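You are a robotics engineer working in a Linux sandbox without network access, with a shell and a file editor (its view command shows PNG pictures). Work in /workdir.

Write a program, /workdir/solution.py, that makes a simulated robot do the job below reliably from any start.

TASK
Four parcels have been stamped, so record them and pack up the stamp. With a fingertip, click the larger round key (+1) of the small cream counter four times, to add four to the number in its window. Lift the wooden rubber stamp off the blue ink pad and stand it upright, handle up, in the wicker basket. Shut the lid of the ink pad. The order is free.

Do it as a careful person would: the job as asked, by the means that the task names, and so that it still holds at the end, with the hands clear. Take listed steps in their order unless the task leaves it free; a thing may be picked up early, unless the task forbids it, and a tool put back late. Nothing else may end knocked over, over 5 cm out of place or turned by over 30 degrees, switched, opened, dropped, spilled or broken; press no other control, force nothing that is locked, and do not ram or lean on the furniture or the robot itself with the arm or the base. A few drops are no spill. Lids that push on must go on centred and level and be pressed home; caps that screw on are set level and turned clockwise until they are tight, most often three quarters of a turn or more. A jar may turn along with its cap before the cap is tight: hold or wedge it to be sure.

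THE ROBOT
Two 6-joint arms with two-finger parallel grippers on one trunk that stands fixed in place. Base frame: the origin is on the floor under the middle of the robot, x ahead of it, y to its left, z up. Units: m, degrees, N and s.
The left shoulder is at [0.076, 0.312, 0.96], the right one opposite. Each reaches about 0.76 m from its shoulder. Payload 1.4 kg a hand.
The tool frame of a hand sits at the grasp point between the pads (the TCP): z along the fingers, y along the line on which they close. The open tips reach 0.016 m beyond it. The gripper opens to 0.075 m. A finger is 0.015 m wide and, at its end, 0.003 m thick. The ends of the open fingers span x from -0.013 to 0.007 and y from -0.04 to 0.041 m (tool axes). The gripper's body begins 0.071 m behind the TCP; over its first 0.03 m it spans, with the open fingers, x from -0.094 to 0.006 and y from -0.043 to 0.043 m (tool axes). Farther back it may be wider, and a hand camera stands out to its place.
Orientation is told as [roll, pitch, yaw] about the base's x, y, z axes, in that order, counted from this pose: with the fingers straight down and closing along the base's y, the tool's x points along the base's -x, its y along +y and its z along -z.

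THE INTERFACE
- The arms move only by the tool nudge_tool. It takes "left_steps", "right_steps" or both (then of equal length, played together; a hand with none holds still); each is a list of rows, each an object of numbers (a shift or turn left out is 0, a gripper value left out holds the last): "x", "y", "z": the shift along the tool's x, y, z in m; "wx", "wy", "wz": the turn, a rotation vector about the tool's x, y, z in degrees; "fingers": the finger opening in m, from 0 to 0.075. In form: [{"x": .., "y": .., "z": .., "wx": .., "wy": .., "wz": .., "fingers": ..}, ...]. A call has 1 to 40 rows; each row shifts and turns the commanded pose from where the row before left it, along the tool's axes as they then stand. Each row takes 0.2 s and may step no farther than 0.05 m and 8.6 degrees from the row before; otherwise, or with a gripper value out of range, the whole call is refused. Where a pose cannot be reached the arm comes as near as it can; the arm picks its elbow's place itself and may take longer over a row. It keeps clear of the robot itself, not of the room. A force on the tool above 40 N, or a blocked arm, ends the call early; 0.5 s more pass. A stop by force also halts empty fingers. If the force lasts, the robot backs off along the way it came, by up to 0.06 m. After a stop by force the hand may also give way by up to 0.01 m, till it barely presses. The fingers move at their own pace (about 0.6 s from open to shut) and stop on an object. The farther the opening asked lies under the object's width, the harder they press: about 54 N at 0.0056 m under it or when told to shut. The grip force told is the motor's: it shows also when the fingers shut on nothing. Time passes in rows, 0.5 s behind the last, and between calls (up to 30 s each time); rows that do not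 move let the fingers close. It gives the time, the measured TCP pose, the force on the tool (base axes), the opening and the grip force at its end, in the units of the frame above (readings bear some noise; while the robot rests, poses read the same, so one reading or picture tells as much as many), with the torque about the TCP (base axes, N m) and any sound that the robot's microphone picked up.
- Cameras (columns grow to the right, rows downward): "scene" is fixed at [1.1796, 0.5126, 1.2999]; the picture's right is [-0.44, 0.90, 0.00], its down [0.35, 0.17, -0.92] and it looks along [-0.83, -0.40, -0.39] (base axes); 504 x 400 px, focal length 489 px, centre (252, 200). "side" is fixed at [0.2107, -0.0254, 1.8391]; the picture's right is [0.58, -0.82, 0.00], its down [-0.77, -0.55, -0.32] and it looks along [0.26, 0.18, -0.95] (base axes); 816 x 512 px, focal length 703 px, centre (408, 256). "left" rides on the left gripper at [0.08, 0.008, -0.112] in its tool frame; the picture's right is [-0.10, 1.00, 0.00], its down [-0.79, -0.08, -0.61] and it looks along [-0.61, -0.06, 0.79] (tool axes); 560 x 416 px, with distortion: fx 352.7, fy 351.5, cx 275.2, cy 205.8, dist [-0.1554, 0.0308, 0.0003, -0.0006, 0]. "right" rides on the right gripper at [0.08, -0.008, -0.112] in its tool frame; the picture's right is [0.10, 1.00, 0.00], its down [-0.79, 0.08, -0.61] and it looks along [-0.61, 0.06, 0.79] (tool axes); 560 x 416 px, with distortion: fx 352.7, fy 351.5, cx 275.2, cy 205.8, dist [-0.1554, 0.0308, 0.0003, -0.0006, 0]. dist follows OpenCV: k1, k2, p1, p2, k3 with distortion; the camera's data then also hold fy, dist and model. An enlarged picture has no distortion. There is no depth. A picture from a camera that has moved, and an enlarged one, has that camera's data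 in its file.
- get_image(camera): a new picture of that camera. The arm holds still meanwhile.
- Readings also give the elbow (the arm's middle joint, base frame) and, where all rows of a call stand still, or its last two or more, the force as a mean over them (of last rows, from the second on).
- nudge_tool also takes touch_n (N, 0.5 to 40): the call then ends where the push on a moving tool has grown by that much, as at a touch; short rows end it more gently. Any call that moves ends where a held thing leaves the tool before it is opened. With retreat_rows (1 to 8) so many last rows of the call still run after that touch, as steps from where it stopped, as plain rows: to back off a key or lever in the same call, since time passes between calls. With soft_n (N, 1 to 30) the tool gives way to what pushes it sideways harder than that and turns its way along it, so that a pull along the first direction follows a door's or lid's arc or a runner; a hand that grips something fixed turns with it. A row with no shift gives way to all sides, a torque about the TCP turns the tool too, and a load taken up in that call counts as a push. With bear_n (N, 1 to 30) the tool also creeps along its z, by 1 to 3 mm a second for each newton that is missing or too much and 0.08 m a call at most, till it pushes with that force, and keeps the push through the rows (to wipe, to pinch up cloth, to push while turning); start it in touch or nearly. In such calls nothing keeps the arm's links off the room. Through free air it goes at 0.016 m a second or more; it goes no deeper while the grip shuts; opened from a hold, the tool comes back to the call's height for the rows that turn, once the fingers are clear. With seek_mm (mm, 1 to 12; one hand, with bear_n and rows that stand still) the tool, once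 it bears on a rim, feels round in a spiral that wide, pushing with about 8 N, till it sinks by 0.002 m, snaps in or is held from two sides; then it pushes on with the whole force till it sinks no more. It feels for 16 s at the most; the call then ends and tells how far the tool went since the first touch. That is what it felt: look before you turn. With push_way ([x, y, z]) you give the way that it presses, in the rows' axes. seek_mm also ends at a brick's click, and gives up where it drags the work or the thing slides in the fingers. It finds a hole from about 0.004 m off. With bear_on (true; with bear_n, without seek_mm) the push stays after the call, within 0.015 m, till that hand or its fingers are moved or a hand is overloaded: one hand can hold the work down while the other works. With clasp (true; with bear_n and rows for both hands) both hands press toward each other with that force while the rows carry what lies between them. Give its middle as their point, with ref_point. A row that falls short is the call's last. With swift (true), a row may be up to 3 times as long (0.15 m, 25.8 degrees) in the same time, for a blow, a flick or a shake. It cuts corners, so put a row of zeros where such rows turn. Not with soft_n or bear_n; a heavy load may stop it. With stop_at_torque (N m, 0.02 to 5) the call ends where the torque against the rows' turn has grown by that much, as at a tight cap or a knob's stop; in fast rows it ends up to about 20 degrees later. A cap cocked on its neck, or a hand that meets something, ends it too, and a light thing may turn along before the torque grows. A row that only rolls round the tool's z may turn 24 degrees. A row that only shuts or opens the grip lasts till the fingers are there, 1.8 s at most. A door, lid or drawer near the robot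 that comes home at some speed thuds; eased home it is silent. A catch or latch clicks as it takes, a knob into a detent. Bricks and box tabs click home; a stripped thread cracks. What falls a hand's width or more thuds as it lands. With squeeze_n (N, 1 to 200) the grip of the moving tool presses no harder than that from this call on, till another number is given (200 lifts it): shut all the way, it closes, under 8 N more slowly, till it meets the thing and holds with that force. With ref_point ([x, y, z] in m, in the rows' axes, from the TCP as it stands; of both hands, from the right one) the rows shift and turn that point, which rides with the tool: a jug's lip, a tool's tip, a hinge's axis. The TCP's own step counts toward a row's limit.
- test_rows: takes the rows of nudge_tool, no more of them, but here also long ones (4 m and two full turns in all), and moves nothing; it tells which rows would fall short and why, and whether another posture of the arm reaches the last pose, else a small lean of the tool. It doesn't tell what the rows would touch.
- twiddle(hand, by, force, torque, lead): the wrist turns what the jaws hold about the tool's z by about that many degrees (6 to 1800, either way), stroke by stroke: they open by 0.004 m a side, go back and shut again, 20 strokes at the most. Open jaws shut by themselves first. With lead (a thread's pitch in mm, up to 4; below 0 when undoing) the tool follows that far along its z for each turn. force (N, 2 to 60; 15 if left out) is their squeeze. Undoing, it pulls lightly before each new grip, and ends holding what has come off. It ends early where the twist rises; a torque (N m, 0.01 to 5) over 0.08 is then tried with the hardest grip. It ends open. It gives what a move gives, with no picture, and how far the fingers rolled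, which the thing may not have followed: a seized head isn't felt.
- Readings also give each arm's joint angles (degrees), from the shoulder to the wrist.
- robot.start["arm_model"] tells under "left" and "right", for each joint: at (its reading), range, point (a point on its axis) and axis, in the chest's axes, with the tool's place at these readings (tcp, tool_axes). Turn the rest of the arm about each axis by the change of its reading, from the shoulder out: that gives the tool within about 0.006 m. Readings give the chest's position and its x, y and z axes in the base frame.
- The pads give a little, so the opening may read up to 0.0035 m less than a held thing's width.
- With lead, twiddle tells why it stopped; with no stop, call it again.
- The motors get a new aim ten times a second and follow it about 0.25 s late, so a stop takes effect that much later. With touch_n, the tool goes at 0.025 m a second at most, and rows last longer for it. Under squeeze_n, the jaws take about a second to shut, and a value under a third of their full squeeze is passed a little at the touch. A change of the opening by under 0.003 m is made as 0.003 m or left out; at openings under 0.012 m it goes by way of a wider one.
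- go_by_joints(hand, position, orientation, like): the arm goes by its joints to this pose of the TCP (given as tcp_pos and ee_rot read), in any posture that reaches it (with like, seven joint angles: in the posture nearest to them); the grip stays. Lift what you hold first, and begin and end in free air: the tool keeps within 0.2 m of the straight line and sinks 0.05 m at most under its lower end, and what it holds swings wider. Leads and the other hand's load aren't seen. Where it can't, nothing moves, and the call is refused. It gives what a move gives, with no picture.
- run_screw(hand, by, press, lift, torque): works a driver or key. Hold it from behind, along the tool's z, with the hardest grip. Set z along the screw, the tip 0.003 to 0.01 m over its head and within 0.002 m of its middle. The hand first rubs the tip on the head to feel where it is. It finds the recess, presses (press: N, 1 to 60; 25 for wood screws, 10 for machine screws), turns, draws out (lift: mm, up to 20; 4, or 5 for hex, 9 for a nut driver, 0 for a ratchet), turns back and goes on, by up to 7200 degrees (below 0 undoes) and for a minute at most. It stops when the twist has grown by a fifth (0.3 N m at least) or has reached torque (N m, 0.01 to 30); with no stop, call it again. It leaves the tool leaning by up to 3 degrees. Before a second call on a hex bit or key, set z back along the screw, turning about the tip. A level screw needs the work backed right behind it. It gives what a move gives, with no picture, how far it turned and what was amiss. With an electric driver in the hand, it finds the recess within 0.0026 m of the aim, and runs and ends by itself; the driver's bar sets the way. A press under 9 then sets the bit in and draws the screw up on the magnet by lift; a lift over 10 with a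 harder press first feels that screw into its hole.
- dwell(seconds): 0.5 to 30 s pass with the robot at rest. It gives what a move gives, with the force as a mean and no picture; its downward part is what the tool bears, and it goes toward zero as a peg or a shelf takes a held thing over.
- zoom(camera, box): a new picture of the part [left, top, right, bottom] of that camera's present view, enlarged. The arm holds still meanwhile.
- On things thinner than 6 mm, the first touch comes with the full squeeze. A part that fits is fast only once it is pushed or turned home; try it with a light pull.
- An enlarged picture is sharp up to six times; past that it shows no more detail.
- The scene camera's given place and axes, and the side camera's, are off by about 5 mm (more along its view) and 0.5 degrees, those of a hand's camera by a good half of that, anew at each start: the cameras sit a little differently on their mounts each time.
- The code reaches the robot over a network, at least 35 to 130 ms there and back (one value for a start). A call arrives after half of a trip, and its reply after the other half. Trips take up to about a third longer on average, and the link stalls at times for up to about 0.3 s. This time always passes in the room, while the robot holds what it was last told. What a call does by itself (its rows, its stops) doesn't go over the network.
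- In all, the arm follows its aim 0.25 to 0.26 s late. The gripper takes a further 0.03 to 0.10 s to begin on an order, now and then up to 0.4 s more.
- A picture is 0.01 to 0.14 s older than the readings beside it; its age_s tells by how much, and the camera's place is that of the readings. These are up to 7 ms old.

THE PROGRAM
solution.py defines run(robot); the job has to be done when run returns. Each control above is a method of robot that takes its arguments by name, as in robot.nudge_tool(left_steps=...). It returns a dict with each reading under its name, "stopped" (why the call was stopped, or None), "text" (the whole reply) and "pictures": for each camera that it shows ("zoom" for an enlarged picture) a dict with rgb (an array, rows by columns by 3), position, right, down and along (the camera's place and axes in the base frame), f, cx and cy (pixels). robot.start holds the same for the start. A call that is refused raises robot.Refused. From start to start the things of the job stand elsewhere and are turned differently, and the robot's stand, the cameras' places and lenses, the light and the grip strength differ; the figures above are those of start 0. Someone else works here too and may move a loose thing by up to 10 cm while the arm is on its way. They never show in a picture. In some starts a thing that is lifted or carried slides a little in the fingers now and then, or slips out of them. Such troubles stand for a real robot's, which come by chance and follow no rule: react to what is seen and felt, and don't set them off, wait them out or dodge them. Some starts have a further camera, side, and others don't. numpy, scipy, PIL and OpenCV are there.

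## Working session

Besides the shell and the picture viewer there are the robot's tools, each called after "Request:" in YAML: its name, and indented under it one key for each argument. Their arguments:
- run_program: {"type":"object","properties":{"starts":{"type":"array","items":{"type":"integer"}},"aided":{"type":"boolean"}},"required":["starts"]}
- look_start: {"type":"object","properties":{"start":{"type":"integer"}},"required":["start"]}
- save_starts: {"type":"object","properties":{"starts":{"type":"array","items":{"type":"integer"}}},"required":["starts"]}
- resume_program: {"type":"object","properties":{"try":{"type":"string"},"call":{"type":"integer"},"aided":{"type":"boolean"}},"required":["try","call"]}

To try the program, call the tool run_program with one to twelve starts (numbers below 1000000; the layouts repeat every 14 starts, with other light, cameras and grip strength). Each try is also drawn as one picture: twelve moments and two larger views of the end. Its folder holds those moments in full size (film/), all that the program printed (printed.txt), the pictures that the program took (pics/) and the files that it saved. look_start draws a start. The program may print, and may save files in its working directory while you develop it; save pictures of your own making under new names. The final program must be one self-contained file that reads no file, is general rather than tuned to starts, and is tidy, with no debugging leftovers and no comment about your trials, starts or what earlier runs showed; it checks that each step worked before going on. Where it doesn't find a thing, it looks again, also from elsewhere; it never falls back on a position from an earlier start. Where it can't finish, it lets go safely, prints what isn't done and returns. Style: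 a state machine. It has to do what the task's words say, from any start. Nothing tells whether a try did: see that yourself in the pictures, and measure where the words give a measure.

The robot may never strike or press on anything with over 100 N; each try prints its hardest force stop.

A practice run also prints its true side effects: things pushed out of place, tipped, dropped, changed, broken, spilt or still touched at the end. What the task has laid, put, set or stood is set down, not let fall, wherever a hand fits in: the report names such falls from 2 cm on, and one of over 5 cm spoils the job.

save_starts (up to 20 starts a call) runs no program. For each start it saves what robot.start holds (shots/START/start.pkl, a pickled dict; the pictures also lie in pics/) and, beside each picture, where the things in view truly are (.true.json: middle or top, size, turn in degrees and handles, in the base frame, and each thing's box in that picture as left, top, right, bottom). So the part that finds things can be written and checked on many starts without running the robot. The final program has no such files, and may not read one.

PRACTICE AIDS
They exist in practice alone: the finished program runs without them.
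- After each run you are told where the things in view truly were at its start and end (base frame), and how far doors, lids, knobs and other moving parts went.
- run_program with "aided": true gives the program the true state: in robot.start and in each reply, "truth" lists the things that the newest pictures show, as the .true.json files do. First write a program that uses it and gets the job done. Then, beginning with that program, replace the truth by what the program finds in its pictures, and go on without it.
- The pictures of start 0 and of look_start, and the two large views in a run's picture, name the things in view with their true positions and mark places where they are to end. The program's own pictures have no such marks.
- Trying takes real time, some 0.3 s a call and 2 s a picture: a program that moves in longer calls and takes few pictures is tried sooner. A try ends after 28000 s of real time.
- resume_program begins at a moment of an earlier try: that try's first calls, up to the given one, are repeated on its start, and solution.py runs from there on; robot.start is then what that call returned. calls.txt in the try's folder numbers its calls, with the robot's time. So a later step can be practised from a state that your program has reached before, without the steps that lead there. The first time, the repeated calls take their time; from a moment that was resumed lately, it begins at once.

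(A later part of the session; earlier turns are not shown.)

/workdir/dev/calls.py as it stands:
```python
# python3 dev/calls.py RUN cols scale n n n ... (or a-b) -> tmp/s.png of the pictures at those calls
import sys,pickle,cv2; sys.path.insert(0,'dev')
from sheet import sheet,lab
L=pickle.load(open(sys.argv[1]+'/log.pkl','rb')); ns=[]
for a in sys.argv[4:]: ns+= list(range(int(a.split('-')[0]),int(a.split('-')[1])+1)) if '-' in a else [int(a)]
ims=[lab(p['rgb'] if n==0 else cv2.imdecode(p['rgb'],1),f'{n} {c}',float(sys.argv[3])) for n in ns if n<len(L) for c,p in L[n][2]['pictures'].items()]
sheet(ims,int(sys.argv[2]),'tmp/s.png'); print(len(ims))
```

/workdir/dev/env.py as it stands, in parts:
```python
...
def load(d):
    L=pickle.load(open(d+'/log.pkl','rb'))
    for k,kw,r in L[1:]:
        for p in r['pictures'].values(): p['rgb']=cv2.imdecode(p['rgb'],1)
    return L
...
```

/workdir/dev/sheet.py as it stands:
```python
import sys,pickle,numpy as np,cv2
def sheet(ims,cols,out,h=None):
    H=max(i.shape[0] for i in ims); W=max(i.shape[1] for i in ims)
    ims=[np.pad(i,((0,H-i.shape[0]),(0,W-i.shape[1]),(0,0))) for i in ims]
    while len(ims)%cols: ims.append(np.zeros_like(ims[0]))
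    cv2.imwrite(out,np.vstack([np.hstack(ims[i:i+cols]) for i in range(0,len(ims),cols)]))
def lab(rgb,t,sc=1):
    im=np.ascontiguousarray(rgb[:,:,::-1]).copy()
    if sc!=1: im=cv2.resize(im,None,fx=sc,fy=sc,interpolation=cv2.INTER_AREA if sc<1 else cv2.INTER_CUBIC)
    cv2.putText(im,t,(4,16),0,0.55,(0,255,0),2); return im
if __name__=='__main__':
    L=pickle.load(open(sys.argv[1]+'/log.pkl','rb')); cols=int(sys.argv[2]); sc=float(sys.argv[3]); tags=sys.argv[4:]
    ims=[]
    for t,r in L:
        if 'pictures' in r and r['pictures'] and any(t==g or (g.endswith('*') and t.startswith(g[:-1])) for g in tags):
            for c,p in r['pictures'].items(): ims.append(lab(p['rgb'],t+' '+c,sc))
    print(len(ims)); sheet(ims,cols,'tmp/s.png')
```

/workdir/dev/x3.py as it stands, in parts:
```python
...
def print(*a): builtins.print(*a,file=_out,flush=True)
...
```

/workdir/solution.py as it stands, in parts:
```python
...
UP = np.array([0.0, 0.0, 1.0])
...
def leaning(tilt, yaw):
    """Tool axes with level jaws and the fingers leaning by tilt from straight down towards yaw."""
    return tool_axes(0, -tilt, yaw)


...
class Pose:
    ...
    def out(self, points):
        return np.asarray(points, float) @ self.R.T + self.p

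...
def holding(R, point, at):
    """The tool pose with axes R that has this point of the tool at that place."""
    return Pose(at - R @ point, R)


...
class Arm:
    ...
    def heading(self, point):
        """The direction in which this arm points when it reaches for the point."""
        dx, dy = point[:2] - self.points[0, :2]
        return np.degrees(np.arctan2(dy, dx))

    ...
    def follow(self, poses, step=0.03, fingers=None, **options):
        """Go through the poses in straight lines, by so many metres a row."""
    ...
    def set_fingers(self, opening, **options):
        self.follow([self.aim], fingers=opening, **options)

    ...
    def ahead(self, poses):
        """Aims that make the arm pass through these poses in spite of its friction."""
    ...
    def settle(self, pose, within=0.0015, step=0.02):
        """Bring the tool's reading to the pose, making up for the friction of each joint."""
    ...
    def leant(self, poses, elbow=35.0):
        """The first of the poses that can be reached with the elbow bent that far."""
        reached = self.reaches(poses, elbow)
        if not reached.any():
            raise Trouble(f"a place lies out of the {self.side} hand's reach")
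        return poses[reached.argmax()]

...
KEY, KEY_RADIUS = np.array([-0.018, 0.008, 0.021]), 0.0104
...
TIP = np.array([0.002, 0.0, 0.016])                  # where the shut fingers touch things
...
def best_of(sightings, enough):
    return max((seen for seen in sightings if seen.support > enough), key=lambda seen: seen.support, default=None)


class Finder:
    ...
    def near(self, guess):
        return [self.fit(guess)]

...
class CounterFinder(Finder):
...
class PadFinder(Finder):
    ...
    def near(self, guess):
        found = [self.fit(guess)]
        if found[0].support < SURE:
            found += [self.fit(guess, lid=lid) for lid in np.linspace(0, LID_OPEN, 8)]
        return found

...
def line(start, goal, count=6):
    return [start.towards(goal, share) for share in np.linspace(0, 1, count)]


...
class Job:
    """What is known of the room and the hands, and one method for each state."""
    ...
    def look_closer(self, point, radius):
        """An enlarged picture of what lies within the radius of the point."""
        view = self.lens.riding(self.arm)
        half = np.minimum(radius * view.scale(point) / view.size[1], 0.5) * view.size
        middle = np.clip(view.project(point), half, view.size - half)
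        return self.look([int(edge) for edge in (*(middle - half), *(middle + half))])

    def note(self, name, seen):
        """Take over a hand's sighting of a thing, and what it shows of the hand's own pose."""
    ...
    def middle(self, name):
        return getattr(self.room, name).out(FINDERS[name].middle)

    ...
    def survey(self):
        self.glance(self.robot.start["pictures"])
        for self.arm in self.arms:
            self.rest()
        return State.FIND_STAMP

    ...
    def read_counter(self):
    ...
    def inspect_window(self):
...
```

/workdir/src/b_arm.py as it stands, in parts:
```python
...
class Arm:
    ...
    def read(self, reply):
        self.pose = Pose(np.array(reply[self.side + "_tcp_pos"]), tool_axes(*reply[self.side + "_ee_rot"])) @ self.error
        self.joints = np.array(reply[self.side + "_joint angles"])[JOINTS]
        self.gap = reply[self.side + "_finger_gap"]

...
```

Request:
run_program:
  starts: [100,101,102,103,104,105,106,107]

```text
start 100: the program ran to its end; ended at 94 s after 58 calls; force stops 0; side effects: counter row key was pressed out of turn; picture: runs/009_start100/film.png
truly, at the start (base frame, m): row key of the counter middle [0.442, 0.258, 0.8], slid to -0.0 (shut 0.0, open 0.002); rubber stamp middle [0.43, -0.104, 0.831], turned -90.0 degrees; work basket top [0.442, -0.358, 0.788], turned -143.0 degrees; lid of the ink pad middle [0.481, -0.104, 0.822], turned to 105.1 degrees (shut 0.0, open 180.0); work basket middle [0.442, -0.358, 0.83], turned -143.0 degrees; zero key of the counter middle [0.436, 0.234, 0.8], slid to -0.0 (shut 0.0, open 0.002); row counter middle [0.46, 0.25, 0.79], turned -90.0 degrees; ink pad middle [0.43, -0.104, 0.786], turned -90.0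 degrees
truly, at the end (base frame, m): row key of the counter middle [0.438, 0.259, 0.8], slid to -0.0 (shut 0.0, open 0.002); rubber stamp middle [0.451, -0.365, 0.827], turned -158.0 degrees; work basket top [0.442, -0.358, 0.788], turned -143.0 degrees; lid of the ink pad middle [0.429, -0.105, 0.795], turned to -0.0 degrees (shut 0.0, open 180.0); work basket middle [0.442, -0.358, 0.83], turned -143.0 degrees; zero key of the counter middle [0.432, 0.235, 0.8], slid to -0.0 (shut 0.0, open 0.002); row counter middle [0.456, 0.251, 0.79], turned -90.0 degrees; ink pad middle [0.429, -0.105, 0.786], turned -90.0 degrees
truly, parts that move: row key of the counter slides from 0 (shut) to 2 (open) mm: -0 at the start, -0 to -0 on the way, -0 at the end; lid of the ink pad turns from 0 (shut) to 180 (open) degrees: 105.1 at the start, -0 to 105.1 on the way, -0 at the end; zero key of the counter slides from 0 (shut) to 2 (open) mm: -0 at the start, -0 to -0 on the way, -0 at the end; kitchen scale tare button slides from 0 (shut) to 2 (open) mm: -0 at the start, -0 to -0 on the way, -0 at the end; lever of the button press turns from 0 (shut) to 62 (open) degrees: -0 at the start, -0 to -0 on the way, -0 at the end

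start 101: the program ran to its end; ended at 131 s after 85 calls; force stops 0; side effects: none; picture: runs/009_start101/film.png
truly, at the start (base frame, m): row key of the counter middle [0.442, 0.208, 0.8], slid to -0.0 (shut 0.0, open 0.002); rubber stamp middle [0.509, 0.03, 0.831], turned -90.0 degrees; work basket top [0.462, -0.176, 0.788], turned -152.0 degrees; lid of the ink pad middle [0.56, 0.03, 0.822], turned to 105.1 degrees (shut 0.0, open 180.0); zero key of the counter middle [0.436, 0.184, 0.8], slid to -0.0 (shut 0.0, open 0.002); row counter middle [0.46, 0.2, 0.79], turned -90.0 degrees; work basket middle [0.462, -0.176, 0.83], turned -152.0 degrees; ink pad middle [0.509, 0.03, 0.786], turned -90.0 degrees
truly, at the end (base frame, m): row key of the counter middle [0.44, 0.208, 0.8], slid to -0.0 (shut 0.0, open 0.002); rubber stamp middle [0.453, -0.183, 0.827], turned -139.0 degrees; work basket top [0.462, -0.176, 0.788], turned -152.0 degrees; lid of the ink pad middle [0.508, 0.031, 0.795], turned to -0.0 degrees (shut 0.0, open 180.0); zero key of the counter middle [0.434, 0.184, 0.8], slid to -0.0 (shut 0.0, open 0.002); work basket middle [0.462, -0.176, 0.83], turned -152.0 degrees; row counter middle [0.458, 0.2, 0.79], turned -90.0 degrees
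truly, parts that move: row key of the counter slides from 0 (shut) to 2 (open) mm: -0 at the start, -0 to -0 on the way, -0 at the end; lid of the ink pad turns from 0 (shut) to 180 (open) degrees: 105.1 at the start, -0 to 105.1 on the way, -0 at the end; zero key of the counter slides from 0 (shut) to 2 (open) mm: -0 at the start, -0 to -0 on the way, -0 at the end; lever of the button press turns from 0 (shut) to 62 (open) degrees: -0 at the start, -0 to -0 on the way, -0 at the end; kitchen scale tare button slides from 0 (shut) to 2 (open) mm: -0 at the start, -0 to -0 on the way, -0 at the end

start 102: the program ran to its end; ended at 229 s after 128 calls; force stops 0; side effects: none; picture: runs/009_start102/film.png
truly, at the start (base frame, m): row key of the counter middle [0.492, 0.258, 0.8], slid to -0.0 (shut 0.0, open 0.002); rubber stamp middle [0.48, 0.029, 0.831], turned -90.0 degrees; work basket top [0.556, -0.191, 0.788], turned 2.0 degrees; lid of the ink pad middle [0.531, 0.029, 0.822], turned to 105.1 degrees (shut 0.0, open 180.0); ink pad middle [0.48, 0.029, 0.786], turned -90.0 degrees; work basket middle [0.556, -0.191, 0.83], turned 2.0 degrees; zero key of the counter middle [0.486, 0.234, 0.8], slid to -0.0 (shut 0.0, open 0.002); row counter middle [0.51, 0.25, 0.79], turned -90.0 degrees
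truly, at the end (base frame, m): row key of the counter middle [0.487, 0.258, 0.8], slid to -0.0 (shut 0.0, open 0.002); rubber stamp middle [0.569, -0.179, 0.827], turned -144.0 degrees; work basket top [0.556, -0.191, 0.788], turned 2.0 degrees; lid of the ink pad middle [0.477, 0.031, 0.795], turned to -0.0 degrees (shut 0.0, open 180.0); zero key of the counter middle [0.481, 0.234, 0.8], slid to -0.0 (shut 0.0, open 0.002); row counter middle [0.505, 0.25, 0.79], turned -89.0 degrees; work basket middle [0.556, -0.191, 0.83], turned 2.0 degrees
truly, parts that move: row key of the counter slides from 0 (shut) to 2 (open) mm: -0 at the start, -0 to -0 on the way, -0 at the end; lid of the ink pad turns from 0 (shut) to 180 (open) degrees: 105.1 at the start, -0 to 105.1 on the way, -0 at the end; zero key of the counter slides from 0 (shut) to 2 (open) mm: -0 at the start, -0 to -0 on the way, -0 at the end; kitchen scale tare button slides from 0 (shut) to 2 (open) mm: -0 at the start, -0 to -0 on the way, -0 at the end; lever of the button press turns from 0 (shut) to 62 (open) degrees: -0 at the start, -0 to -0 on the way, -0 at the end; ram of the button press slides from 0 (shut) to 48 (open) mm: 0 at the start, 0 to 0 on the way, 0 at the end
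FIND_STAMP: the basket is nowhere to be seen

start 103: the program ran to its end; ended at 125 s after 76 calls; force stops 0; side effects: counter row key was pressed out of turn; picture: runs/009_start103/film.png
truly, at the start (base frame, m): row key of the counter middle [0.492, 0.208, 0.8], slid to -0.0 (shut 0.0, open 0.002); rubber stamp middle [0.449, 0.03, 0.831], turned -90.0 degrees; work basket top [0.431, -0.175, 0.788], turned 90.0 degrees; lid of the ink pad middle [0.5, 0.03, 0.822], turned to 105.1 degrees (shut 0.0, open 180.0); work basket middle [0.431, -0.175, 0.83], turned 90.0 degrees; ink pad middle [0.449, 0.03, 0.786], turned -90.0 degrees; zero key of the counter middle [0.486, 0.184, 0.8], slid to -0.0 (shut 0.0, open 0.002); row counter middle [0.51, 0.2, 0.79], turned -90.0 degrees
truly, at the end (base frame, m): row key of the counter middle [0.489, 0.208, 0.8], slid to -0.0 (shut 0.0, open 0.002); rubber stamp middle [0.43, -0.179, 0.827], turned -110.0 degrees; work basket top [0.431, -0.175, 0.788], turned 90.0 degrees; lid of the ink pad middle [0.448, 0.03, 0.795], turned to -0.0 degrees (shut 0.0, open 180.0); work basket middle [0.431, -0.175, 0.83], turned 90.0 degrees; zero key of the counter middle [0.483, 0.184, 0.8], slid to -0.0 (shut 0.0, open 0.002); row counter middle [0.507, 0.2, 0.79], turned -90.0 degrees
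truly, parts that move: row key of the counter slides from 0 (shut) to 2 (open) mm: -0 at the start, -0 to -0 on the way, -0 at the end; lid of the ink pad turns from 0 (shut) to 180 (open) degrees: 105.1 at the start, -0 to 105.2 on the way, -0 at the end; zero key of the counter slides from 0 (shut) to 2 (open) mm: -0 at the start, -0 to -0 on the way, -0 at the end

start 104: the program ran to its end; ended at 99 s after 62 calls; force stops 0; side effects: counter row key was pressed out of turn; picture: runs/009_start104/film.png
truly, at the start (base frame, m): row key of the counter middle [0.492, 0.208, 0.8], slid to -0.0 (shut 0.0, open 0.002); rubber stamp middle [0.48, -0.082, 0.831], turned -90.0 degrees; work basket top [0.537, -0.363, 0.788], turned 150.0 degrees; lid of the ink pad middle [0.531, -0.082, 0.822], turned to 105.1 degrees (shut 0.0, open 180.0); ink pad middle [0.48, -0.082, 0.786], turned -90.0 degrees; work basket middle [0.537, -0.363, 0.83], turned 150.0 degrees; zero key of the counter middle [0.486, 0.184, 0.8], slid to -0.0 (shut 0.0, open 0.002); row counter middle [0.51, 0.2, 0.79], turned -90.0 degrees; lever of the button press middle [0.693, 0.582, 1.087], turned to -0.0 degrees (shut 0.0, open 62.0)
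truly, at the end (base frame, m): row key of the counter middle [0.489, 0.208, 0.8], slid to -0.0 (shut 0.0, open 0.002); rubber stamp middle [0.528, -0.367, 0.827], turned -109.0 degrees; work basket top [0.537, -0.363, 0.788], turned 150.0 degrees; lid of the ink pad middle [0.479, -0.084, 0.795], turned to -0.0 degrees (shut 0.0, open 180.0); work basket middle [0.537, -0.363, 0.83], turned 150.0 degrees; zero key of the counter middle [0.483, 0.184, 0.8], slid to -0.0 (shut 0.0, open 0.002); row counter middle [0.507, 0.2, 0.79], turned -90.0 degrees; ink pad middle [0.479, -0.084, 0.786], turned -91.0 degrees
truly, parts that move: row key of the counter slides from 0 (shut) to 2 (open) mm: -0 at the start, -0 to -0 on the way, -0 at the end; lid of the ink pad turns from 0 (shut) to 180 (open) degrees: 105.1 at the start, -0 to 105.1 on the way, -0 at the end; zero key of the counter slides from 0 (shut) to 2 (open) mm: -0 at the start, -0 to -0 on the way, -0 at the end; lever of the button press turns from 0 (shut) to 62 (open) degrees: -0 at the start, -0 to -0 on the way, -0 at the end; kitchen scale tare button slides from 0 (shut) to 2 (open) mm: -0 at the start, -0 to -0 on the way, -0 at the end

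start 105: the program ran to its end; ended at 99 s after 59 calls; force stops 0; side effects: counter row key was pressed out of turn; picture: runs/009_start105/film.png
truly, at the start (base frame, m): row key of the counter middle [0.442, 0.258, 0.8], slid to -0.0 (shut 0.0, open 0.002); rubber stamp middle [0.43, -0.016, 0.831], turned -90.0 degrees; work basket top [0.427, -0.334, 0.788], turned 94.0 degrees; lid of the ink pad middle [0.481, -0.016, 0.822], turned to 105.1 degrees (shut 0.0, open 180.0); zero key of the counter middle [0.436, 0.234, 0.8], slid to -0.0 (shut 0.0, open 0.002); row counter middle [0.46, 0.25, 0.79], turned -90.0 degrees; work basket middle [0.427, -0.334, 0.83], turned 94.0 degrees; ink pad middle [0.43, -0.016, 0.786], turned -90.0 degrees
truly, at the end (base frame, m): row key of the counter middle [0.438, 0.258, 0.8], slid to -0.0 (shut 0.0, open 0.002); rubber stamp middle [0.414, -0.333, 0.827], turned -133.0 degrees; work basket top [0.427, -0.334, 0.788], turned 94.0 degrees; lid of the ink pad middle [0.428, -0.017, 0.795], turned to -0.0 degrees (shut 0.0, open 180.0); work basket middle [0.427, -0.334, 0.83], turned 94.0 degrees; zero key of the counter middle [0.432, 0.234, 0.8], slid to -0.0 (shut 0.0, open 0.002); row counter middle [0.456, 0.25, 0.79], turned -90.0 degrees; lever of the button press middle [0.643, 0.632, 1.087], turned to -0.0 degrees (shut 0.0, open 62.0)
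truly, parts that move: row key of the counter slides from 0 (shut) to 2 (open) mm: -0 at the start, -0 to -0 on the way, -0 at the end; lid of the ink pad turns from 0 (shut) to 180 (open) degrees: 105.1 at the start, -0 to 105.1 on the way, -0 at the end; zero key of the counter slides from 0 (shut) to 2 (open) mm: -0 at the start, -0 to -0 on the way, -0 at the end; lever of the button press turns from 0 (shut) to 62 (open) degrees: -0 at the start, -0 to -0 on the way, -0 at the end; kitchen scale tare button slides from 0 (shut) to 2 (open) mm: -0 at the start, -0 to -0 on the way, -0 at the end

start 106: the program ran to its end; ended at 114 s after 70 calls; force stops 0; side effects: counter row key was pressed out of turn; picture: runs/009_start106/film.png
truly, at the start (base frame, m): row key of the counter middle [0.492, 0.208, 0.8], slid to -0.0 (shut 0.0, open 0.002); rubber stamp middle [0.48, -0.125, 0.831], turned -90.0 degrees; work basket top [0.513, -0.512, 0.788], turned 110.0 degrees; lid of the ink pad middle [0.531, -0.125, 0.822], turned to 105.1 degrees (shut 0.0, open 180.0); zero key of the counter middle [0.486, 0.184, 0.8], slid to -0.0 (shut 0.0, open 0.002); ink pad middle [0.48, -0.125, 0.786], turned -90.0 degrees; row counter middle [0.51, 0.2, 0.79], turned -90.0 degrees; work basket middle [0.513, -0.512, 0.83], turned 110.0 degrees
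truly, at the end (base frame, m): row key of the counter middle [0.49, 0.208, 0.8], slid to -0.0 (shut 0.0, open 0.002); rubber stamp middle [0.512, -0.509, 0.827], turned -109.0 degrees; work basket top [0.513, -0.512, 0.788], turned 110.0 degrees; lid of the ink pad middle [0.479, -0.125, 0.795], turned to -0.0 degrees (shut 0.0, open 180.0); work basket middle [0.513, -0.512, 0.83], turned 110.0 degrees; zero key of the counter middle [0.484, 0.184, 0.8], slid to -0.0 (shut 0.0, open 0.002); row counter middle [0.508, 0.2, 0.79], turned -90.0 degrees; ink pad middle [0.479, -0.125, 0.786], turned -90.0 degrees
truly, parts that move: row key of the counter slides from 0 (shut) to 2 (open) mm: -0 at the start, -0 to -0 on the way, -0 at the end; lid of the ink pad turns from 0 (shut) to 180 (open) degrees: 105.1 at the start, -0 to 105.1 on the way, -0 at the end; zero key of the counter slides from 0 (shut) to 2 (open) mm: -0 at the start, -0 to -0 on the way, -0 at the end; kitchen scale tare button slides from 0 (shut) to 2 (open) mm: -0 at the start, -0 to -0 on the way, -0 at the end; lever of the button press turns from 0 (shut) to 62 (open) degrees: -0 at the start, -0 to -0 on the way, -0 at the end

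start 107: the program ran to its end; ended at 111 s after 65 calls; force stops 0; side effects: counter row key was pressed out of turn; picture: runs/009_start107/film.png
truly, at the start (base frame, m): row key of the counter middle [0.492, 0.158, 0.8], slid to -0.0 (shut 0.0, open 0.002); rubber stamp middle [0.508, -0.02, 0.831], turned -90.0 degrees; work basket top [0.514, -0.266, 0.788], turned -61.0 degrees; lid of the ink pad middle [0.559, -0.02, 0.822], turned to 105.1 degrees (shut 0.0, open 180.0); work basket middle [0.514, -0.266, 0.83], turned -61.0 degrees; zero key of the counter middle [0.486, 0.134, 0.8], slid to -0.0 (shut 0.0, open 0.002); ink pad middle [0.508, -0.02, 0.786], turned -90.0 degrees; row counter middle [0.51, 0.15, 0.79], turned -90.0 degrees
truly, at the end (base frame, m): row key of the counter middle [0.49, 0.158, 0.8], slid to -0.0 (shut 0.0, open 0.002); rubber stamp middle [0.515, -0.27, 0.827], turned -88.0 degrees; work basket top [0.514, -0.266, 0.788], turned -61.0 degrees; lid of the ink pad middle [0.507, -0.021, 0.795], turned to -0.0 degrees (shut 0.0, open 180.0); work basket middle [0.514, -0.266, 0.83], turned -61.0 degrees; zero key of the counter middle [0.484, 0.134, 0.8], slid to -0.0 (shut 0.0, open 0.002); row counter middle [0.508, 0.15, 0.79], turned -90.0 degrees; lever of the button press middle [0.693, 0.532, 1.087], turned to -0.0 degrees (shut 0.0, open 62.0)
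truly, parts that move: row key of the counter slides from 0 (shut) to 2 (open) mm: -0 at the start, -0 to -0 on the way, -0 at the end; lid of the ink pad turns from 0 (shut) to 180 (open) degrees: 105.1 at the start, -0 to 105.1 on the way, -0 at the end; zero key of the counter slides from 0 (shut) to 2 (open) mm: -0 at the start, -0 to -0 on the way, -0 at the end; lever of the button press turns from 0 (shut) to 62 (open) degrees: -0 at the start, -0 to -0 on the way, -0 at the end; kitchen scale tare button slides from 0 (shut) to 2 (open) mm: -0 at the start, -0 to -0 on the way, -0 at the end
```

```bash
cd /workdir && for s in 100 101 102 103 104 105 106 107; do echo "== $s" $(grep -E "NUMBER" runs/009_start$s/notes.txt | tr -d '\n' | sed 's/ *NUMBER//g'); grep -E "tip-key" runs/009_start$s/notes.txt | awk '{print}' | sed 's/.*tip-key//' | tr -d '\n'; echo; done; sed -n '/^READ_COUNTER/,$p' runs/009_start100/notes.txt | cut -c1-170; echo; cut -c1-170 runs/009_start102/notes.txt | head -50
```

```text
== 100 0 2 4
 [-41.7  -6.7 194.7] [-9.2 -5.5 93.5] [-6.2 -5.7 84. ] [ 0.1 -1.3 13.9] [-1.1 -2.5 73.5] [ 2.6 -1.  14.8] [-3.5 -2.6 76. ]
== 101 0 1 2 3 4
 [-30.9   2.5 192.5] [-8.2  3.  94.5] [-7.9  2.  79.3] [ 1.1  0.5 15.6] [ 0.7 -0.4 71.8] [ 0.4  1.1 13.7] [-1.6 -0.7 74.9] [ 1.1  1.  14.8] [-1.6 -2.1 75.1] [ 1.   0.6 14.2] [-0.2 -1.1 72.7]
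== 102 0 1 2 3 4
 [-24.4  -6.5 191.5] [-11.1  -4.   95.7] [-10.   -3.1  79.3] [ 2.9 -0.3 15.4] [-3.7 -2.4 73.9] [ 0.3 -2.2 14.1] [-4.2 -1.2 76.1] [ 2.4 -1.9 16. ] [ 0.4  0.9 12.4] [-2.3 -1.3 73.7] [ 1.2 -1.7 15.3] [-5.6 -1.8 74.2]
== 103 0 1 3 4
 [-49.7 -27.1 211.3] [27.3 -6.  88.9] [ 0.3  3.4 80.2] [-3.3  2.6 73.9] [ 2.  -0.5 14.3] [-3.4 -0.6 71.6] [ 1.2 -0.8 16.4] [-1.4  0.2 73. ] [ 1.9 -0.1 16.3] [-2.2  0.5 70.6]
== 104 0 2 4
 [-28.6  -1.  197.9] [-10.7  -3.4  93.5] [-7.4 -3.4 80.7] [ 2.2 -0.3 14.7] [-2.5 -0.9 73.7] [ 1.7 -1.3 16.2] [-5.3 -1.6 74.8]
== 105 0 2 4
 [-37.2  -8.9 195.8] [-7.8 -4.  93.7] [-8.2 -4.1 81. ] [ 0.8  0.8 15.8] [-1.2 -2.8 76.9] [ 1.1 -2.7 15.1] [-3.7 -2.6 75.9]
== 106 0 1 2 4
 [-32.4   8.8 199.1] [-8.6 -6.  96.5] [-8.2 -3.1 81.1] [ 0.2  0.9 14.2] [-2.3 -0.6 73.2] [ 1.1 -0.6 16. ] [-3.4 -1.4 73.2] [ 0.4 -1.  14.6] [-2.3 -0.5 73.9]
== 107 0 2 3 4
 [-38.3   0.8 199.1] [-10.3  -2.9  94.5] [-7.7 -2.2 79. ] [ 0.8  0.9 14.4] [-2.   0.6 72.6] [ 0.1 -0.3 14.9] [-4.1  0.1 73.1] [-0.2 -0.1 15.5] [-2.7 -0.4 73.2]
READ_COUNTER call 39 t 61.8 cpu 11.3
  42 l counter sup 0.79 [458.2 252.5 780. ] yaw 1  err [0.3 0.  1. ] [-0.4  1.   0.1] tip-key [-41.7  -6.7 194.7]
  44 l counter sup 0.94 [460.8 251.9 780. ] yaw 1  err [0.3 0.  1.2] [-0.3  0.5  0.1] tip-key [-9.2 -5.5 93.5]
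  46 l counter sup 0.97 [462.  251.3 780. ] yaw 1  err [0.3 0.  0.9] [-0.2  0.2  0. ] tip-key [-6.2 -5.7 84. ]
   NUMBER 0
CLICK_KEY call 46 t 71.9 cpu 12.4
  49 l counter sup 0.93 [460.5 252.7 780. ] yaw 1  err [0.1 0.  0.3] [-0.9  0.9  0.2] tip-key [ 0.1 -1.3 13.9]
READ_COUNTER call 50 t 82.5 cpu 12.8
  52 l counter sup 0.97 [458.4 251.2 780. ] yaw 1  err [0.6 0.  2. ] [-0.4  0.1  0. ] tip-key [-1.1 -2.5 73.5]
   NUMBER 2
CLICK_KEY call 52 t 83.8 cpu 13.2
  54 l counter sup 0.93 [456.8 254.2 780. ] yaw 1  err [ 0.2 -0.  -0.1] [-1.1  0.7  0.2] tip-key [ 2.6 -1.  14.8]
READ_COUNTER call 55 t 89.4 cpu 13.6
  57 l counter sup 0.97 [458.4 251.8 780. ] yaw 1  err [ 0.6 -0.   1.6] [-0.5 -0.   0. ] tip-key [-3.5 -2.6 76. ]
   NUMBER 4
PARK call 57 t 90.6 cpu 14.1
END call 58 t 94.2 cpu 14.2

SURVEY call 0 t 0 cpu 1.2
  glance ('counter', [512.0, 251.0], 0) ('pad', [481.0, 28.0], 0) ('basket', [557.0, -189.0], 0)
FIND_STAMP call 2 t 8.1 cpu 3.3
  4 basket NOT SEEN [0.21, 0.25, 0.18, 0.18, 0.51, 0.51]
  glance ('counter', [512.0, 251.0], 0) ('pad', [481.0, 28.0], 0) ('basket', [557.0, -189.0], 0)
  9 basket NOT SEEN [0.36, 0.26, 0.5, 0.5, 0.17, 0.17]
  11 basket NOT SEEN [0.36, 0.48, 0.48, 0.21, 0.21]
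  13 basket NOT SEEN [0.21, 0.36, 0.36, 0.32, 0.32]
  15 basket NOT SEEN [0.49, 0.29, 0.29, 0.35, 0.35]
  17 r basket sup 0.69 [ 539.8 -165.5  780. ] yaw 171  err [-0. -0. -0.] [-1.6 -0.3  0.5] 
  19 basket NOT SEEN [0.4, 0.12, 0.12, 0.44, 0.44]
  22 l basket sup 0.80 [ 572.8 -200.1  780. ] yaw 3  err [-0.  0. -0.] [ 0.7 -0.7 -0.2] 
  25 basket NOT SEEN [0.26, 0.52, 0.52, 0.15, 0.15]
  27 basket NOT SEEN [0.46, 0.47, 0.47, 0.33, 0.33]
  30 l basket sup 0.90 [ 573.8 -212.1  780. ] yaw 3  err [-0.  0. -0.] [ 1.7 -0.1 -0.6] 
  33 basket NOT SEEN [0.26, 0.49, 0.49, 0.2, 0.2]
  35 basket NOT SEEN [0.0]
  38 l basket sup 0.78 [ 579.5 -204.2  780. ] yaw 2  err [-0. -0. -0.] [ 1.3 -0.4 -0.5] 
  41 basket NOT SEEN [0.23, 0.51, 0.51, 0.19, 0.19]
  43 basket NOT SEEN [0.0]
  46 basket NOT SEEN [0.0]
  48 basket NOT SEEN [0.0]
  TROUBLE the basket is nowhere to be seen []
FIND_STAMP call 48 t 104.4 cpu 16.6
  51 r pad sup 0.94 [485.2  25.8 780. ] yaw -1 lid 104.1 err [-0.6 -0.  -2. ] [-0.3 -4.5  0.1] 
  53 r pad sup 0.95 [491.7  20.6 780. ] yaw -1 lid 104.8 err [-0.7 -0.  -2.4] [ 0.9 -4.6 -0.3] 
  53 r stamp sup 1.00 [494.9  20.4 792. ] yaw -1  err [-0.8 -0.  -2.9] [ 1.3 -5.  -0.5] grip-knob [   8.6    6.5 -113.9]
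GRIP_STAMP call 53 t 112.3 cpu 17.5
  55 r stamp sup 0.86 [494.8  22.4 792. ] yaw -1  err [-0.9 -0.  -3.2] [ 1.3 -4.9 -0.4] grip-knob [ -4.7  -0.1 -60. ]
  59 r stamp sup 0.88 [496.5  25.2 792. ] yaw -1  err [-1.   0.  -3.4] [ 0.9 -5.1 -0.3] grip-knob [ 0.1 -0.9 -2.2]
CARRY_STAMP call 61 t 123.5 cpu 18.5
  63 r basket sup 0.74 [ 589.1 -193.2  780. ] yaw 4  err [-1.   0.  -3.5] [ 0.4 -8.5 -0.2] 
  63 hold knob [-4.7  0.8 -2. ] axis [-20.5   1.7 -53.5] gap 0.0298 sups []
   in_hand failed
  65 hold knob [-4.7  0.8 -2. ] axis [-20.5   1.7 -53.5] gap 0.0298 sups []
SET_STAMP call 65 t 130.0 cpu 19.9
  72 hold knob [-4.6  0.8 -2.4] axis [-20.6   1.5 -53.4] gap 0.0298 sups [0.82]
CHECK_STAMP call 78 t 146.7 cpu 20.5
  80 r stamp sup 0.86 [ 594.4 -179.5  788. ] yaw -56  err [-1.2  0.  -4.3] [ 0.4 -7.9 -0.2] grip-knob [   7.5  -10.5 -113.6]
CHECK_LID call 80 t 149.0 cpu 20.8
  83 l pad sup 0.99 [472.4  28.6 780. ] yaw 1 lid 106.4 err [ 1.3 -0.1  4.4] [ 0.9  1.7 -0.3] 
SHUT_LID call 83 t 157.6 cpu 21.2
CHECK_LID call 93 t 178.1 cpu 22.7
  95 l pad sup 0.72 [472.3  29.  780. ] yaw -176 lid -1.1 err [ 1.6 -0.1  5.2] [ 0.6  1.  -0.2] 
READ_COUNTER call 95 t 180.2 cpu 24.4
  97 l counter sup 0.92 [502.5 255.4 780. ] yaw 2  err [ 1.9 -0.1  6.4] [ 0.3  1.1 -0.1] tip-key [-24.4  -6.5 191.5]
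  99 l counter sup 0.97 [508.1 253.7 780. ] yaw 2  err [ 2.  -0.1  6.8] [-0.1  0.2 -0.1] tip-key [-11.1  -4.   95.7]
  101 l counter sup 0.99 [509.4 251.  780. ] yaw 2  err [ 2.2 -0.1  7.5] [ 0.5 -0.3 -0.2] tip-key [-10.   -3.1  79.3]
   NUMBER 0
CLICK_KEY call 101 t 188.6 cpu 25.6
```

```bash
cd /workdir && python3 - <<'E'
import pickle,re
for s in (100,101,103,106,107):
    L=pickle.load(open(f'runs/009_start{s}/log.pkl','rb')); N=open(f'runs/009_start{s}/notes.txt').read()
    calls=[int(c) for c in re.findall(r'READ_COUNTER call (\d+)',N)][1:]; nums=re.findall(r'NUMBER (\d+)',N)
    for c,a,b in zip(calls,nums,nums[1:]):
        k,kw,r=L[c]; rows=kw['left_steps']
        print(s,c,int(b)-int(a),len(rows),[round(x['z']*1000,1) for x in rows],[l for l in r['text'].split('\n') if 'ound' in l or 'click' in l or 'hear' in l], r['left_joint angles'][3])
print(L[c][2]['text'])
E
cat dev/x2.py | head -70
```

```text
100 50 2 14 [5.0, 5.1, 5.1, 5.1, 5.1, -0.0, -5.4, -5.4, -5.4, -5.4, -5.4, -5.4, -5.4, -5.4] ['heard: click'] 97.4
100 55 2 14 [5.3, 5.3, 5.3, 5.3, 5.3, -0.0, -5.4, -5.4, -5.4, -5.4, -5.4, -5.4, -5.4, -5.4] ['heard: click'] 98.3
101 64 1 14 [5.3, 5.3, 5.3, 5.3, 5.3, 0.0, -5.5, -5.4, -5.4, -5.4, -5.4, -5.4, -5.4, -5.4] ['heard: click'] 94.2
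101 70 1 15 [5.2, 5.2, 5.2, 5.2, 5.2, 5.2, 0.0, -5.4, -5.4, -5.4, -5.4, -5.4, -5.4, -5.4, -5.4] ['heard: click'] 94.5
101 76 1 15 [5.0, 5.1, 5.1, 5.1, 5.1, 5.1, 0.0, -5.4, -5.4, -5.4, -5.4, -5.4, -5.4, -5.4, -5.4] ['heard: click'] 94.7
101 82 1 15 [5.4, 5.4, 5.4, 5.5, 5.5, 5.5, 0.0, -5.4, -5.4, -5.4, -5.4, -5.4, -5.4, -5.4, -5.4] ['heard: click'] 94.5
103 62 1 15 [5.2, 5.2, 5.2, 5.2, 5.2, 5.2, -0.0, -5.4, -5.4, -5.4, -5.4, -5.4, -5.4, -5.4, -5.4] ['heard: click'] 81.9
103 68 2 15 [4.7, 4.7, 4.7, 4.7, 4.7, 4.7, -0.0, -5.4, -5.4, -5.4, -5.4, -5.4, -5.4, -5.4, -5.4] ['heard: click'] 81.9
103 73 1 14 [5.4, 5.4, 5.4, 5.4, 5.4, -0.0, -5.4, -5.4, -5.4, -5.4, -5.4, -5.4, -5.4, -5.4] ['heard: click'] 82.5
106 57 1 14 [5.4, 5.4, 5.4, 5.4, 5.4, -0.0, -5.6, -5.6, -5.6, -5.6, -5.6, -5.6, -5.6, -5.6] ['heard: click'] 69.4
106 62 1 14 [5.3, 5.3, 5.3, 5.3, 5.3, -0.0, -5.6, -5.6, -5.6, -5.6, -5.6, -5.6, -5.6, -5.6] ['heard: click'] 70.2
106 67 2 14 [5.2, 5.2, 5.2, 5.2, 5.2, -0.0, -5.6, -5.6, -5.6, -5.6, -5.6, -5.6, -5.6, -5.6] ['heard: click'] 69.9
107 50 2 14 [5.4, 5.4, 5.4, 5.4, 5.4, 0.0, -5.6, -5.6, -5.6, -5.6, -5.6, -5.6, -5.6, -5.6] ['heard: click'] 63.6
107 57 1 14 [5.0, 5.0, 5.0, 5.0, 5.0, -0.0, -5.6, -5.6, -5.6, -5.6, -5.6, -5.6, -5.6, -5.6] ['heard: click'] 64.4
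107 62 1 14 [5.3, 5.3, 5.3, 5.3, 5.3, -0.0, -5.6, -5.6, -5.6, -5.6, -5.6, -5.6, -5.6, -5.6] ['heard: click'] 63.6
t: 105.8
left_tcp_pos: [0.4891, 0.1623, 0.8363]
left_ee_rot: [-0.3, -5.2, -17.7]
left_contact_force: [1.3, -1.1, -1.6]
left_wrist_torque: [0.0, -0.02, -0.02]
left_finger_gap: 0.0
left_gripper_force: 9.6
left_joint angles: [17.7, 50.9, 0.0, 63.6, 60.3, 89.7, 0.0]
left_elbow: [0.2741, 0.2321, 1.1271]
right_tcp_pos: [0.2846, -0.3818, 1.0347]
right_ee_rot: [0.1, -18.8, -15.1]
right_contact_force: [0.8, -0.6, 1.6]
right_wrist_torque: [-0.01, -0.02, -0.03]
right_finger_gap: 0.0
right_gripper_force: 20.1
right_joint angles: [-20.3, -13.5, 0.0, 103.5, 71.2, 88.3, -4.9]
right_elbow: [0.0208, -0.2858, 1.2172]
left joints allow a turn about the tool's z of: [120.0, -120.0]
chest position: [-0.0, 0.0001, 0.9599]
chest axes: [[1.0, 0.0, 0.0], [0.0, 1.0, 0.0], [0.0, 0.0, 1.0]]
heard: click
def run(robot):
    try: go(robot)
    finally: save()
def go(robot):
    LOG.append(('start',robot.start))
    T=things(robot.start); S=robot.start
    key=np.array(T['row key of the counter']['handles'][0])+[-.003,-.006,0]; st=np.array(T['rubber stamp']['handles'][0]); bk=np.array(T['work basket top']['top'])
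    L=Arm(robot,'left'); Rr=Arm(robot,'right')
    zoom_at(robot,S,'scene',st-[0,0,.025],42,'stamp6')
    zoom_at(robot,S,'side',st-[0,0,.025],68,'stamp6side')
    R=L.ori(key,15); tip=R@np.array([-.003,0,.016])
    L.move(key-tip+[0,0,.08],R,tag='above')
    snap(robot,'left','open'); snap(robot,'left','openz',[130,60,410,268])
    L.move(L.cp,fingers=0.0,tag='shut',squeeze_n=10)
    snap(robot,'left','tip6',[217,125,310,194])
    settle(L,key-tip+[0,0,.015],tag='hover')
    zoom_at(robot,S,'scene',key+[0,0,.02],42,'hover6')
    snap(robot,'left','hoverz',[170,80,357,219])
    top=L.cp.copy()
    for i in range(10):
        r=L.move(L.cp-[0,0,.003],tag=f'down{i}',hold=2); print(extra(r))
        if 'click' in r['text']: break
    zoom_at(robot,S,'scene',key+[0,0,.02],42,'press6')
    r=snap(robot,'left','pressz',[170,80,357,219]); print(things(r).get('row key of the counter'))
    low=L.cp.copy()
    for i in range(10):
        r=L.move(top+[0,0,.06],tag='up'); print(extra(r))
        snap(robot,'left',f'dig{i+1}',[170,50,357,189])
        r=L.move(top,tag='hover')
        if i<3:
            r=L.move(low-[0,0,.02],tag='touch',touch_n=4+2*i,step=.005); print(extra(r))
            r=snap(robot,'left',f'touchz{i}',[170,80,357,219]); print(things(r).get('row key of the counter',{}).get('now'))
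            L.cp=L.p.copy(); L.cR=L.R.copy(); L.move(L.cp+[0,0,.03],R,tag='lift'); L.move(top+[0,0,.02],R)
        else:
            r=L.move(low-[0,0,.004],tag='press',step=.006); print(extra(r))
    L.move(top+[0,0,.06],tag='up')
    L.move(key+[-0.1,0.15,0.2],R,tag='away')
    R=Rr.ori(st,30); st=st+[0,.002,.002]
    Rr.move(st-R[:,2]*.15,R,tag='pre')
    settle(Rr,st-R[:,2]*.04,tag='pre2')
    settle(Rr,st,tag='at',step=.01)
    snap(robot,'right','at'); zoom_at(robot,S,'scene',st,60,'at_s')
    Rr.move(Rr.cp,fingers=0.0,tag='grip',squeeze_n=30)
    snap(robot,'right','grip'); zoom_at(robot,S,'scene',st,60,'grip_s'); tru(robot,['rubber stamp'],'scene')
    Rr.move(Rr.cp+[-.02,-.01,.05],tag='lift',step=.015)
    snap(robot,'right','lift'); zoom_at(robot,S,'scene',st+[0,0,.03],60,'lift_s'); tru(robot,['rubber stamp'],'scene')
    Rr.move([Rr.cp[0]-.03,Rr.cp[1]-.02,.985],tag='lift2',step=.02)
    R=Rr.ori(bk,30)
    settle(Rr,[bk[0],bk[1],.985],R,tag='over',tol=.004)
    snap(robot,'right','over'); tru(robot,['rubber stamp'],'scene')
    Rr.move(Rr.cp-[0,0,.1],tag='in',step=.02)
    for i in range(14):
        r=Rr.move(Rr.cp-[0,0,.004],tag=f'dn{i}',hold=2)
        r=tru(robot,['rubber stamp'],'right')
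        if Rr.p[2]-Rr.cp[2]>.014: break
    snap(robot,'right','set'); zoom_at(robot,S,'scene',bk+[0,0,.1],100,'set_s')
    r=Rr.move(Rr.cp,fingers=0.055,tag='open'); print(extra(r))
    Rr.move(Rr.cp+[0,0,.02]-R[:,2]*.03,tag='out'); Rr.move(Rr.cp+[0,0,.1],tag='out2')
    snap(robot,'right','after'); tru(robot,['rubber stamp','work basket'],'right')
    pv=np.array(T['lid of the ink pad']['pivot'])
    R=Rr.ori(pv,35); tip=R@np.array([0,0,.016])
    Rr.move(pv+[.045,0,.14]-tip,R,fingers=0.0,tag='lid0')
    settle(Rr,pv+[.045,0,.055]-tip,tag='lid1',tol=.003)
    for i,a in enumerate(range(120,-1,-10)):
        t=np.radians(a); P=pv+.062*np.array([-np.cos(t),0,np.sin(t)])+.009*np.array([np.sin(t),0,np.cos(t)])
        r=Rr.move(P-tip,tag=f'arc{a}',step=.01); print(extra(r))
        r=zoom_at(robot,S,'scene',pv+[-.02,0,.05],70,f'arc{a}'); print('   lid',things(r).get('lid of the ink pad',{}).get('now'))
    Rr.move(Rr.cp+[0,0,.12],tag='off')
    tru(robot,['lid of the ink pad','ink pad'],'scene')
    snap(robot,'right','shut')
```

```bash
cd /workdir && cat > dev/press_mode.py <<'E'

PROFILES = [  # depth, down step, hold rows, up step
    (9, 5.4, 1, 5.4), (9, 50, 2, 50), (9, 2, 2, 50), (9, 50, 2, 2), (5, 5.4, 1, 5.4), (14, 5.4, 1, 5.4), (14, 50, 2, 50), (6, 50, 2, 50), (9, 12, 1, 20)]
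def _run(robot):
    job = Job(robot); job.survey(); job.read_counter(); arm, room = job.arm, job.room
    arm.set_fingers(0.0, squeeze_n=20); out = []
    for depth, down, hold, up in PROFILES:
        got = []
        for rep in range(2):
            key = room.counter.out(KEY); before = job.number
            axes = arm.leant([holding(leaning(tilt, arm.heading(key)), TIP, key + 0.02 * UP) for tilt in range(10, 50, 5)]).R
            arm.settle(holding(axes, TIP, key + 0.014 * UP), within=0.002)
            job.note("counter", best_of(CounterFinder(job.look_closer(job.middle("counter"), 0.05), room).near(room.counter), 0.7))
            key = room.counter.out(KEY); x0 = key.copy()
            for i in range(3):
                if i: arm.follow(arm.ahead([holding(axes, TIP, key + 0.014 * UP)]))
                pressed = arm.ahead([holding(axes, TIP, key - depth / 1000 * UP)])[0]
                top = holding(axes, TIP, key + 0.03 * UP); mid = holding(axes, TIP, key + 0.01 * UP)
                n1 = int(np.ceil(np.linalg.norm(pressed.p - arm.aim.p) * 1000 / down)); n2 = int(np.ceil(np.linalg.norm(pressed.p - mid.p) * 1000 / up))
                path = line(arm.aim, pressed, n1 + 1)[1:] + [pressed] * hold + (line(pressed, mid, n2 + 1)[1:] if up < 30 else []) + [top]
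                arm.follow(path, step=0.0499)
            old = room.counter.p.copy()
            if not job.inspect_window(): job.read_counter()
            got.append(job.number - before)
        out.append(f'{depth},{down},{hold},{up}:{got}')
    print(*out)
E
cat src/*.py dev/trailer.py dev/press_mode.py > solution.py
```

```text
(no output)
```

Request:
run_program:
  starts: [100,104]
  aided: true

```text
start 100: the program ran to its end; ended at 208 s after 141 calls; force stops 0; side effects: none; picture: runs/010_start100/film.png
truly, at the start (base frame, m): row key of the counter middle [0.442, 0.258, 0.8], slid to -0.0 (shut 0.0, open 0.002); rubber stamp middle [0.43, -0.104, 0.831], turned -90.0 degrees; work basket top [0.442, -0.358, 0.788], turned -143.0 degrees; lid of the ink pad middle [0.481, -0.104, 0.822], turned to 105.1 degrees (shut 0.0, open 180.0); work basket middle [0.442, -0.358, 0.83], turned -143.0 degrees; zero key of the counter middle [0.436, 0.234, 0.8], slid to -0.0 (shut 0.0, open 0.002); row counter middle [0.46, 0.25, 0.79], turned -90.0 degrees; ink pad middle [0.43, -0.104, 0.786], turned -90.0 degrees
truly, at the end (base frame, m): row key of the counter middle [0.425, 0.261, 0.8], slid to -0.0 (shut 0.0, open 0.002); rubber stamp middle [0.43, -0.104, 0.831], turned -90.0 degrees; work basket top [0.442, -0.358, 0.788], turned -143.0 degrees; lid of the ink pad middle [0.481, -0.104, 0.822], turned to 105.1 degrees (shut 0.0, open 180.0); zero key of the counter middle [0.419, 0.237, 0.8], slid to -0.0 (shut 0.0, open 0.002); row counter middle [0.443, 0.253, 0.79], turned -90.0 degrees; work basket middle [0.442, -0.358, 0.83], turned -143.0 degrees; slack turn of waxed cord middle [0.736, 0.155, 0.798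]; spool of waxed cord middle [0.745, 0.106, 0.815], turned 153.0 degrees; ink pad middle [0.43, -0.104, 0.786], turned -90.0 degrees; button blank middle [0.65, 0.57, 0.785], turned -90.0 degrees; ball of ladder ribbon middle [0.713, 0.004, 0.833], turned 75.0 degrees; wrapped ball of striped viscose middle [0.806, 0.064, 0.835], turned 73.0 degrees; needle gauge middle [0.8, 0.48, 0.782], turned -90.0 degrees; spool of braided cord middle [0.858, 0.169, 0.826], turned 97.0 degrees
truly, parts that move: row key of the counter slides from 0 (shut) to 2 (open) mm: -0 at the start, -0 to -0 on the way, -0 at the end; lid of the ink pad turns from 0 (shut) to 180 (open) degrees: 105.1 at the start, 105.1 to 105.1 on the way, 105.1 at the end; zero key of the counter slides from 0 (shut) to 2 (open) mm: -0 at the start, -0 to -0 on the way, -0 at the end
CRASH ^^^^^^
  File "solution.py", line 1374, in _run
    arm.follow(path, step=0.0499)
    ~~~~~~~~~~^^^^^^^^^^^^^^^^^^^
  File "solution.py", line 202, in follow
    raise Trouble(f"a move was refused: {refusal}")
<run_path>.Trouble: a move was refused: row 4 steps farther than a row can; nothing moved

start 104: the program ran to its end; ended at 245 s after 176 calls; force stops 0; side effects: none; picture: runs/010_start104/film.png
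truly, at the start (base frame, m): row key of the counter middle [0.492, 0.208, 0.8], slid to -0.0 (shut 0.0, open 0.002); rubber stamp middle [0.48, -0.082, 0.831], turned -90.0 degrees; work basket top [0.537, -0.363, 0.788], turned 150.0 degrees; lid of the ink pad middle [0.531, -0.082, 0.822], turned to 105.1 degrees (shut 0.0, open 180.0); ink pad middle [0.48, -0.082, 0.786], turned -90.0 degrees; work basket middle [0.537, -0.363, 0.83], turned 150.0 degrees; zero key of the counter middle [0.486, 0.184, 0.8], slid to -0.0 (shut 0.0, open 0.002); row counter middle [0.51, 0.2, 0.79], turned -90.0 degrees; lever of the button press middle [0.693, 0.582, 1.087], turned to -0.0 degrees (shut 0.0, open 62.0)
truly, at the end (base frame, m): row key of the counter middle [0.486, 0.21, 0.8], slid to -0.0 (shut 0.0, open 0.002); rubber stamp middle [0.48, -0.082, 0.831], turned -90.0 degrees; work basket top [0.537, -0.363, 0.788], turned 150.0 degrees; lid of the ink pad middle [0.531, -0.082, 0.822], turned to 105.1 degrees (shut 0.0, open 180.0); zero key of the counter middle [0.48, 0.186, 0.8], slid to -0.0 (shut 0.0, open 0.002); row counter middle [0.504, 0.202, 0.79], turned -89.0 degrees; work basket middle [0.537, -0.363, 0.83], turned 150.0 degrees; slack turn of waxed cord middle [0.786, 0.105, 0.798]; lever of the button press middle [0.693, 0.582, 1.087], turned to -0.0 degrees (shut 0.0, open 62.0); ink pad middle [0.48, -0.082, 0.786], turned -90.0 degrees; button blank middle [0.7, 0.52, 0.785], turned -90.0 degrees; spool of waxed cord middle [0.795, 0.056, 0.815], turned 153.0 degrees; button blank middle [0.735, 0.52, 0.785], turned -90.0 degrees; ball of ladder ribbon middle [0.763, -0.046, 0.833], turned 75.0 degrees
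truly, parts that move: row key of the counter slides from 0 (shut) to 2 (open) mm: -0 at the start, -0 to -0 on the way, -0 at the end; lid of the ink pad turns from 0 (shut) to 180 (open) degrees: 105.1 at the start, 105.1 to 105.1 on the way, 105.1 at the end; zero key of the counter slides from 0 (shut) to 2 (open) mm: -0 at the start, -0 to -0 on the way, -0 at the end; lever of the button press turns from 0 (shut) to 62 (open) degrees: -0 at the start, -0 to -0 on the way, -0 at the end
CRASH ter()
                                 ~~~~~~~~~~~~~~~~^^
  File "solution.py", line 1339, in g
    try: return f(s)
                ~^^^
  File "solution.py", line 1221, in read_counter
    raise Trouble("the counter's window cannot be read")
<run_path>.Trouble: the counter's window cannot be read
```

```bash
cd /workdir && for s in 100 104; do echo "== $s" $(grep -E "NUMBER" runs/010_start$s/notes.txt | tr -d '\n' | sed 's/ *NUMBER//g'); done; grep -v TRUE runs/010_start104/notes.txt | grep -B14 TROUBLE | cut -c1-170; python3 dev/calls.py runs/010_start104 4 0.6 166-176
```

```text
== 100 0 3 6 9 12 15 18 21 25 28 31 34 38 42
== 104 0 3 6 9 12 15 18 21 24 26 29 32 35 38 42
  133 l counter sup 0.97 [506.6 205.1 780. ] yaw 1  err [ 1.1 -0.   1.5] [-2.1 -0.3  0.3] tip-key [-2.1 -3.1 77.1]
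   NUMBER 35
  139 l counter sup 0.94 [506.4 207.1 780. ] yaw 1  err [ 0.9 -0.   0.9] [-2.3  0.   0.4] tip-key [-1.4 -1.2 14.4]
  146 l counter sup 0.97 [506.4 206.1 780. ] yaw 1  err [ 0.8 -0.   1.9] [-2.2 -0.6  0.3] tip-key [ 0.1 -1.3 78.4]
   NUMBER 38
  150 l counter sup 0.94 [506.7 205.2 780. ] yaw 1  err [-0.  -0.1  2.8] [-2.2 -0.2  0.3] tip-key [ 0.2  0.4 17. ]
  157 l counter sup 0.95 [515.  204.3 780. ] yaw 1  err [-2.1 -0.2  6.6] [-1.9 -0.9  0.3] tip-key [-8.6  8.  86.4]
   NUMBER 42
  163 counter NOT SEEN [0.41]
  170 counter NOT SEEN [0.69]
READ_COUNTER call 170 t 241.1 cpu 20.1
  172 counter NOT SEEN [0.68]
  174 l counter sup 0.68 [527.2 202.7 780. ] yaw 2  err [-4.   0.1 26.6] [-1.2 -1.6  0.1] tip-key [-12.7  43.4 192.5]
  176 counter NOT SEEN [0.53]
  TROUBLE the counter's window cannot be read []
4
```

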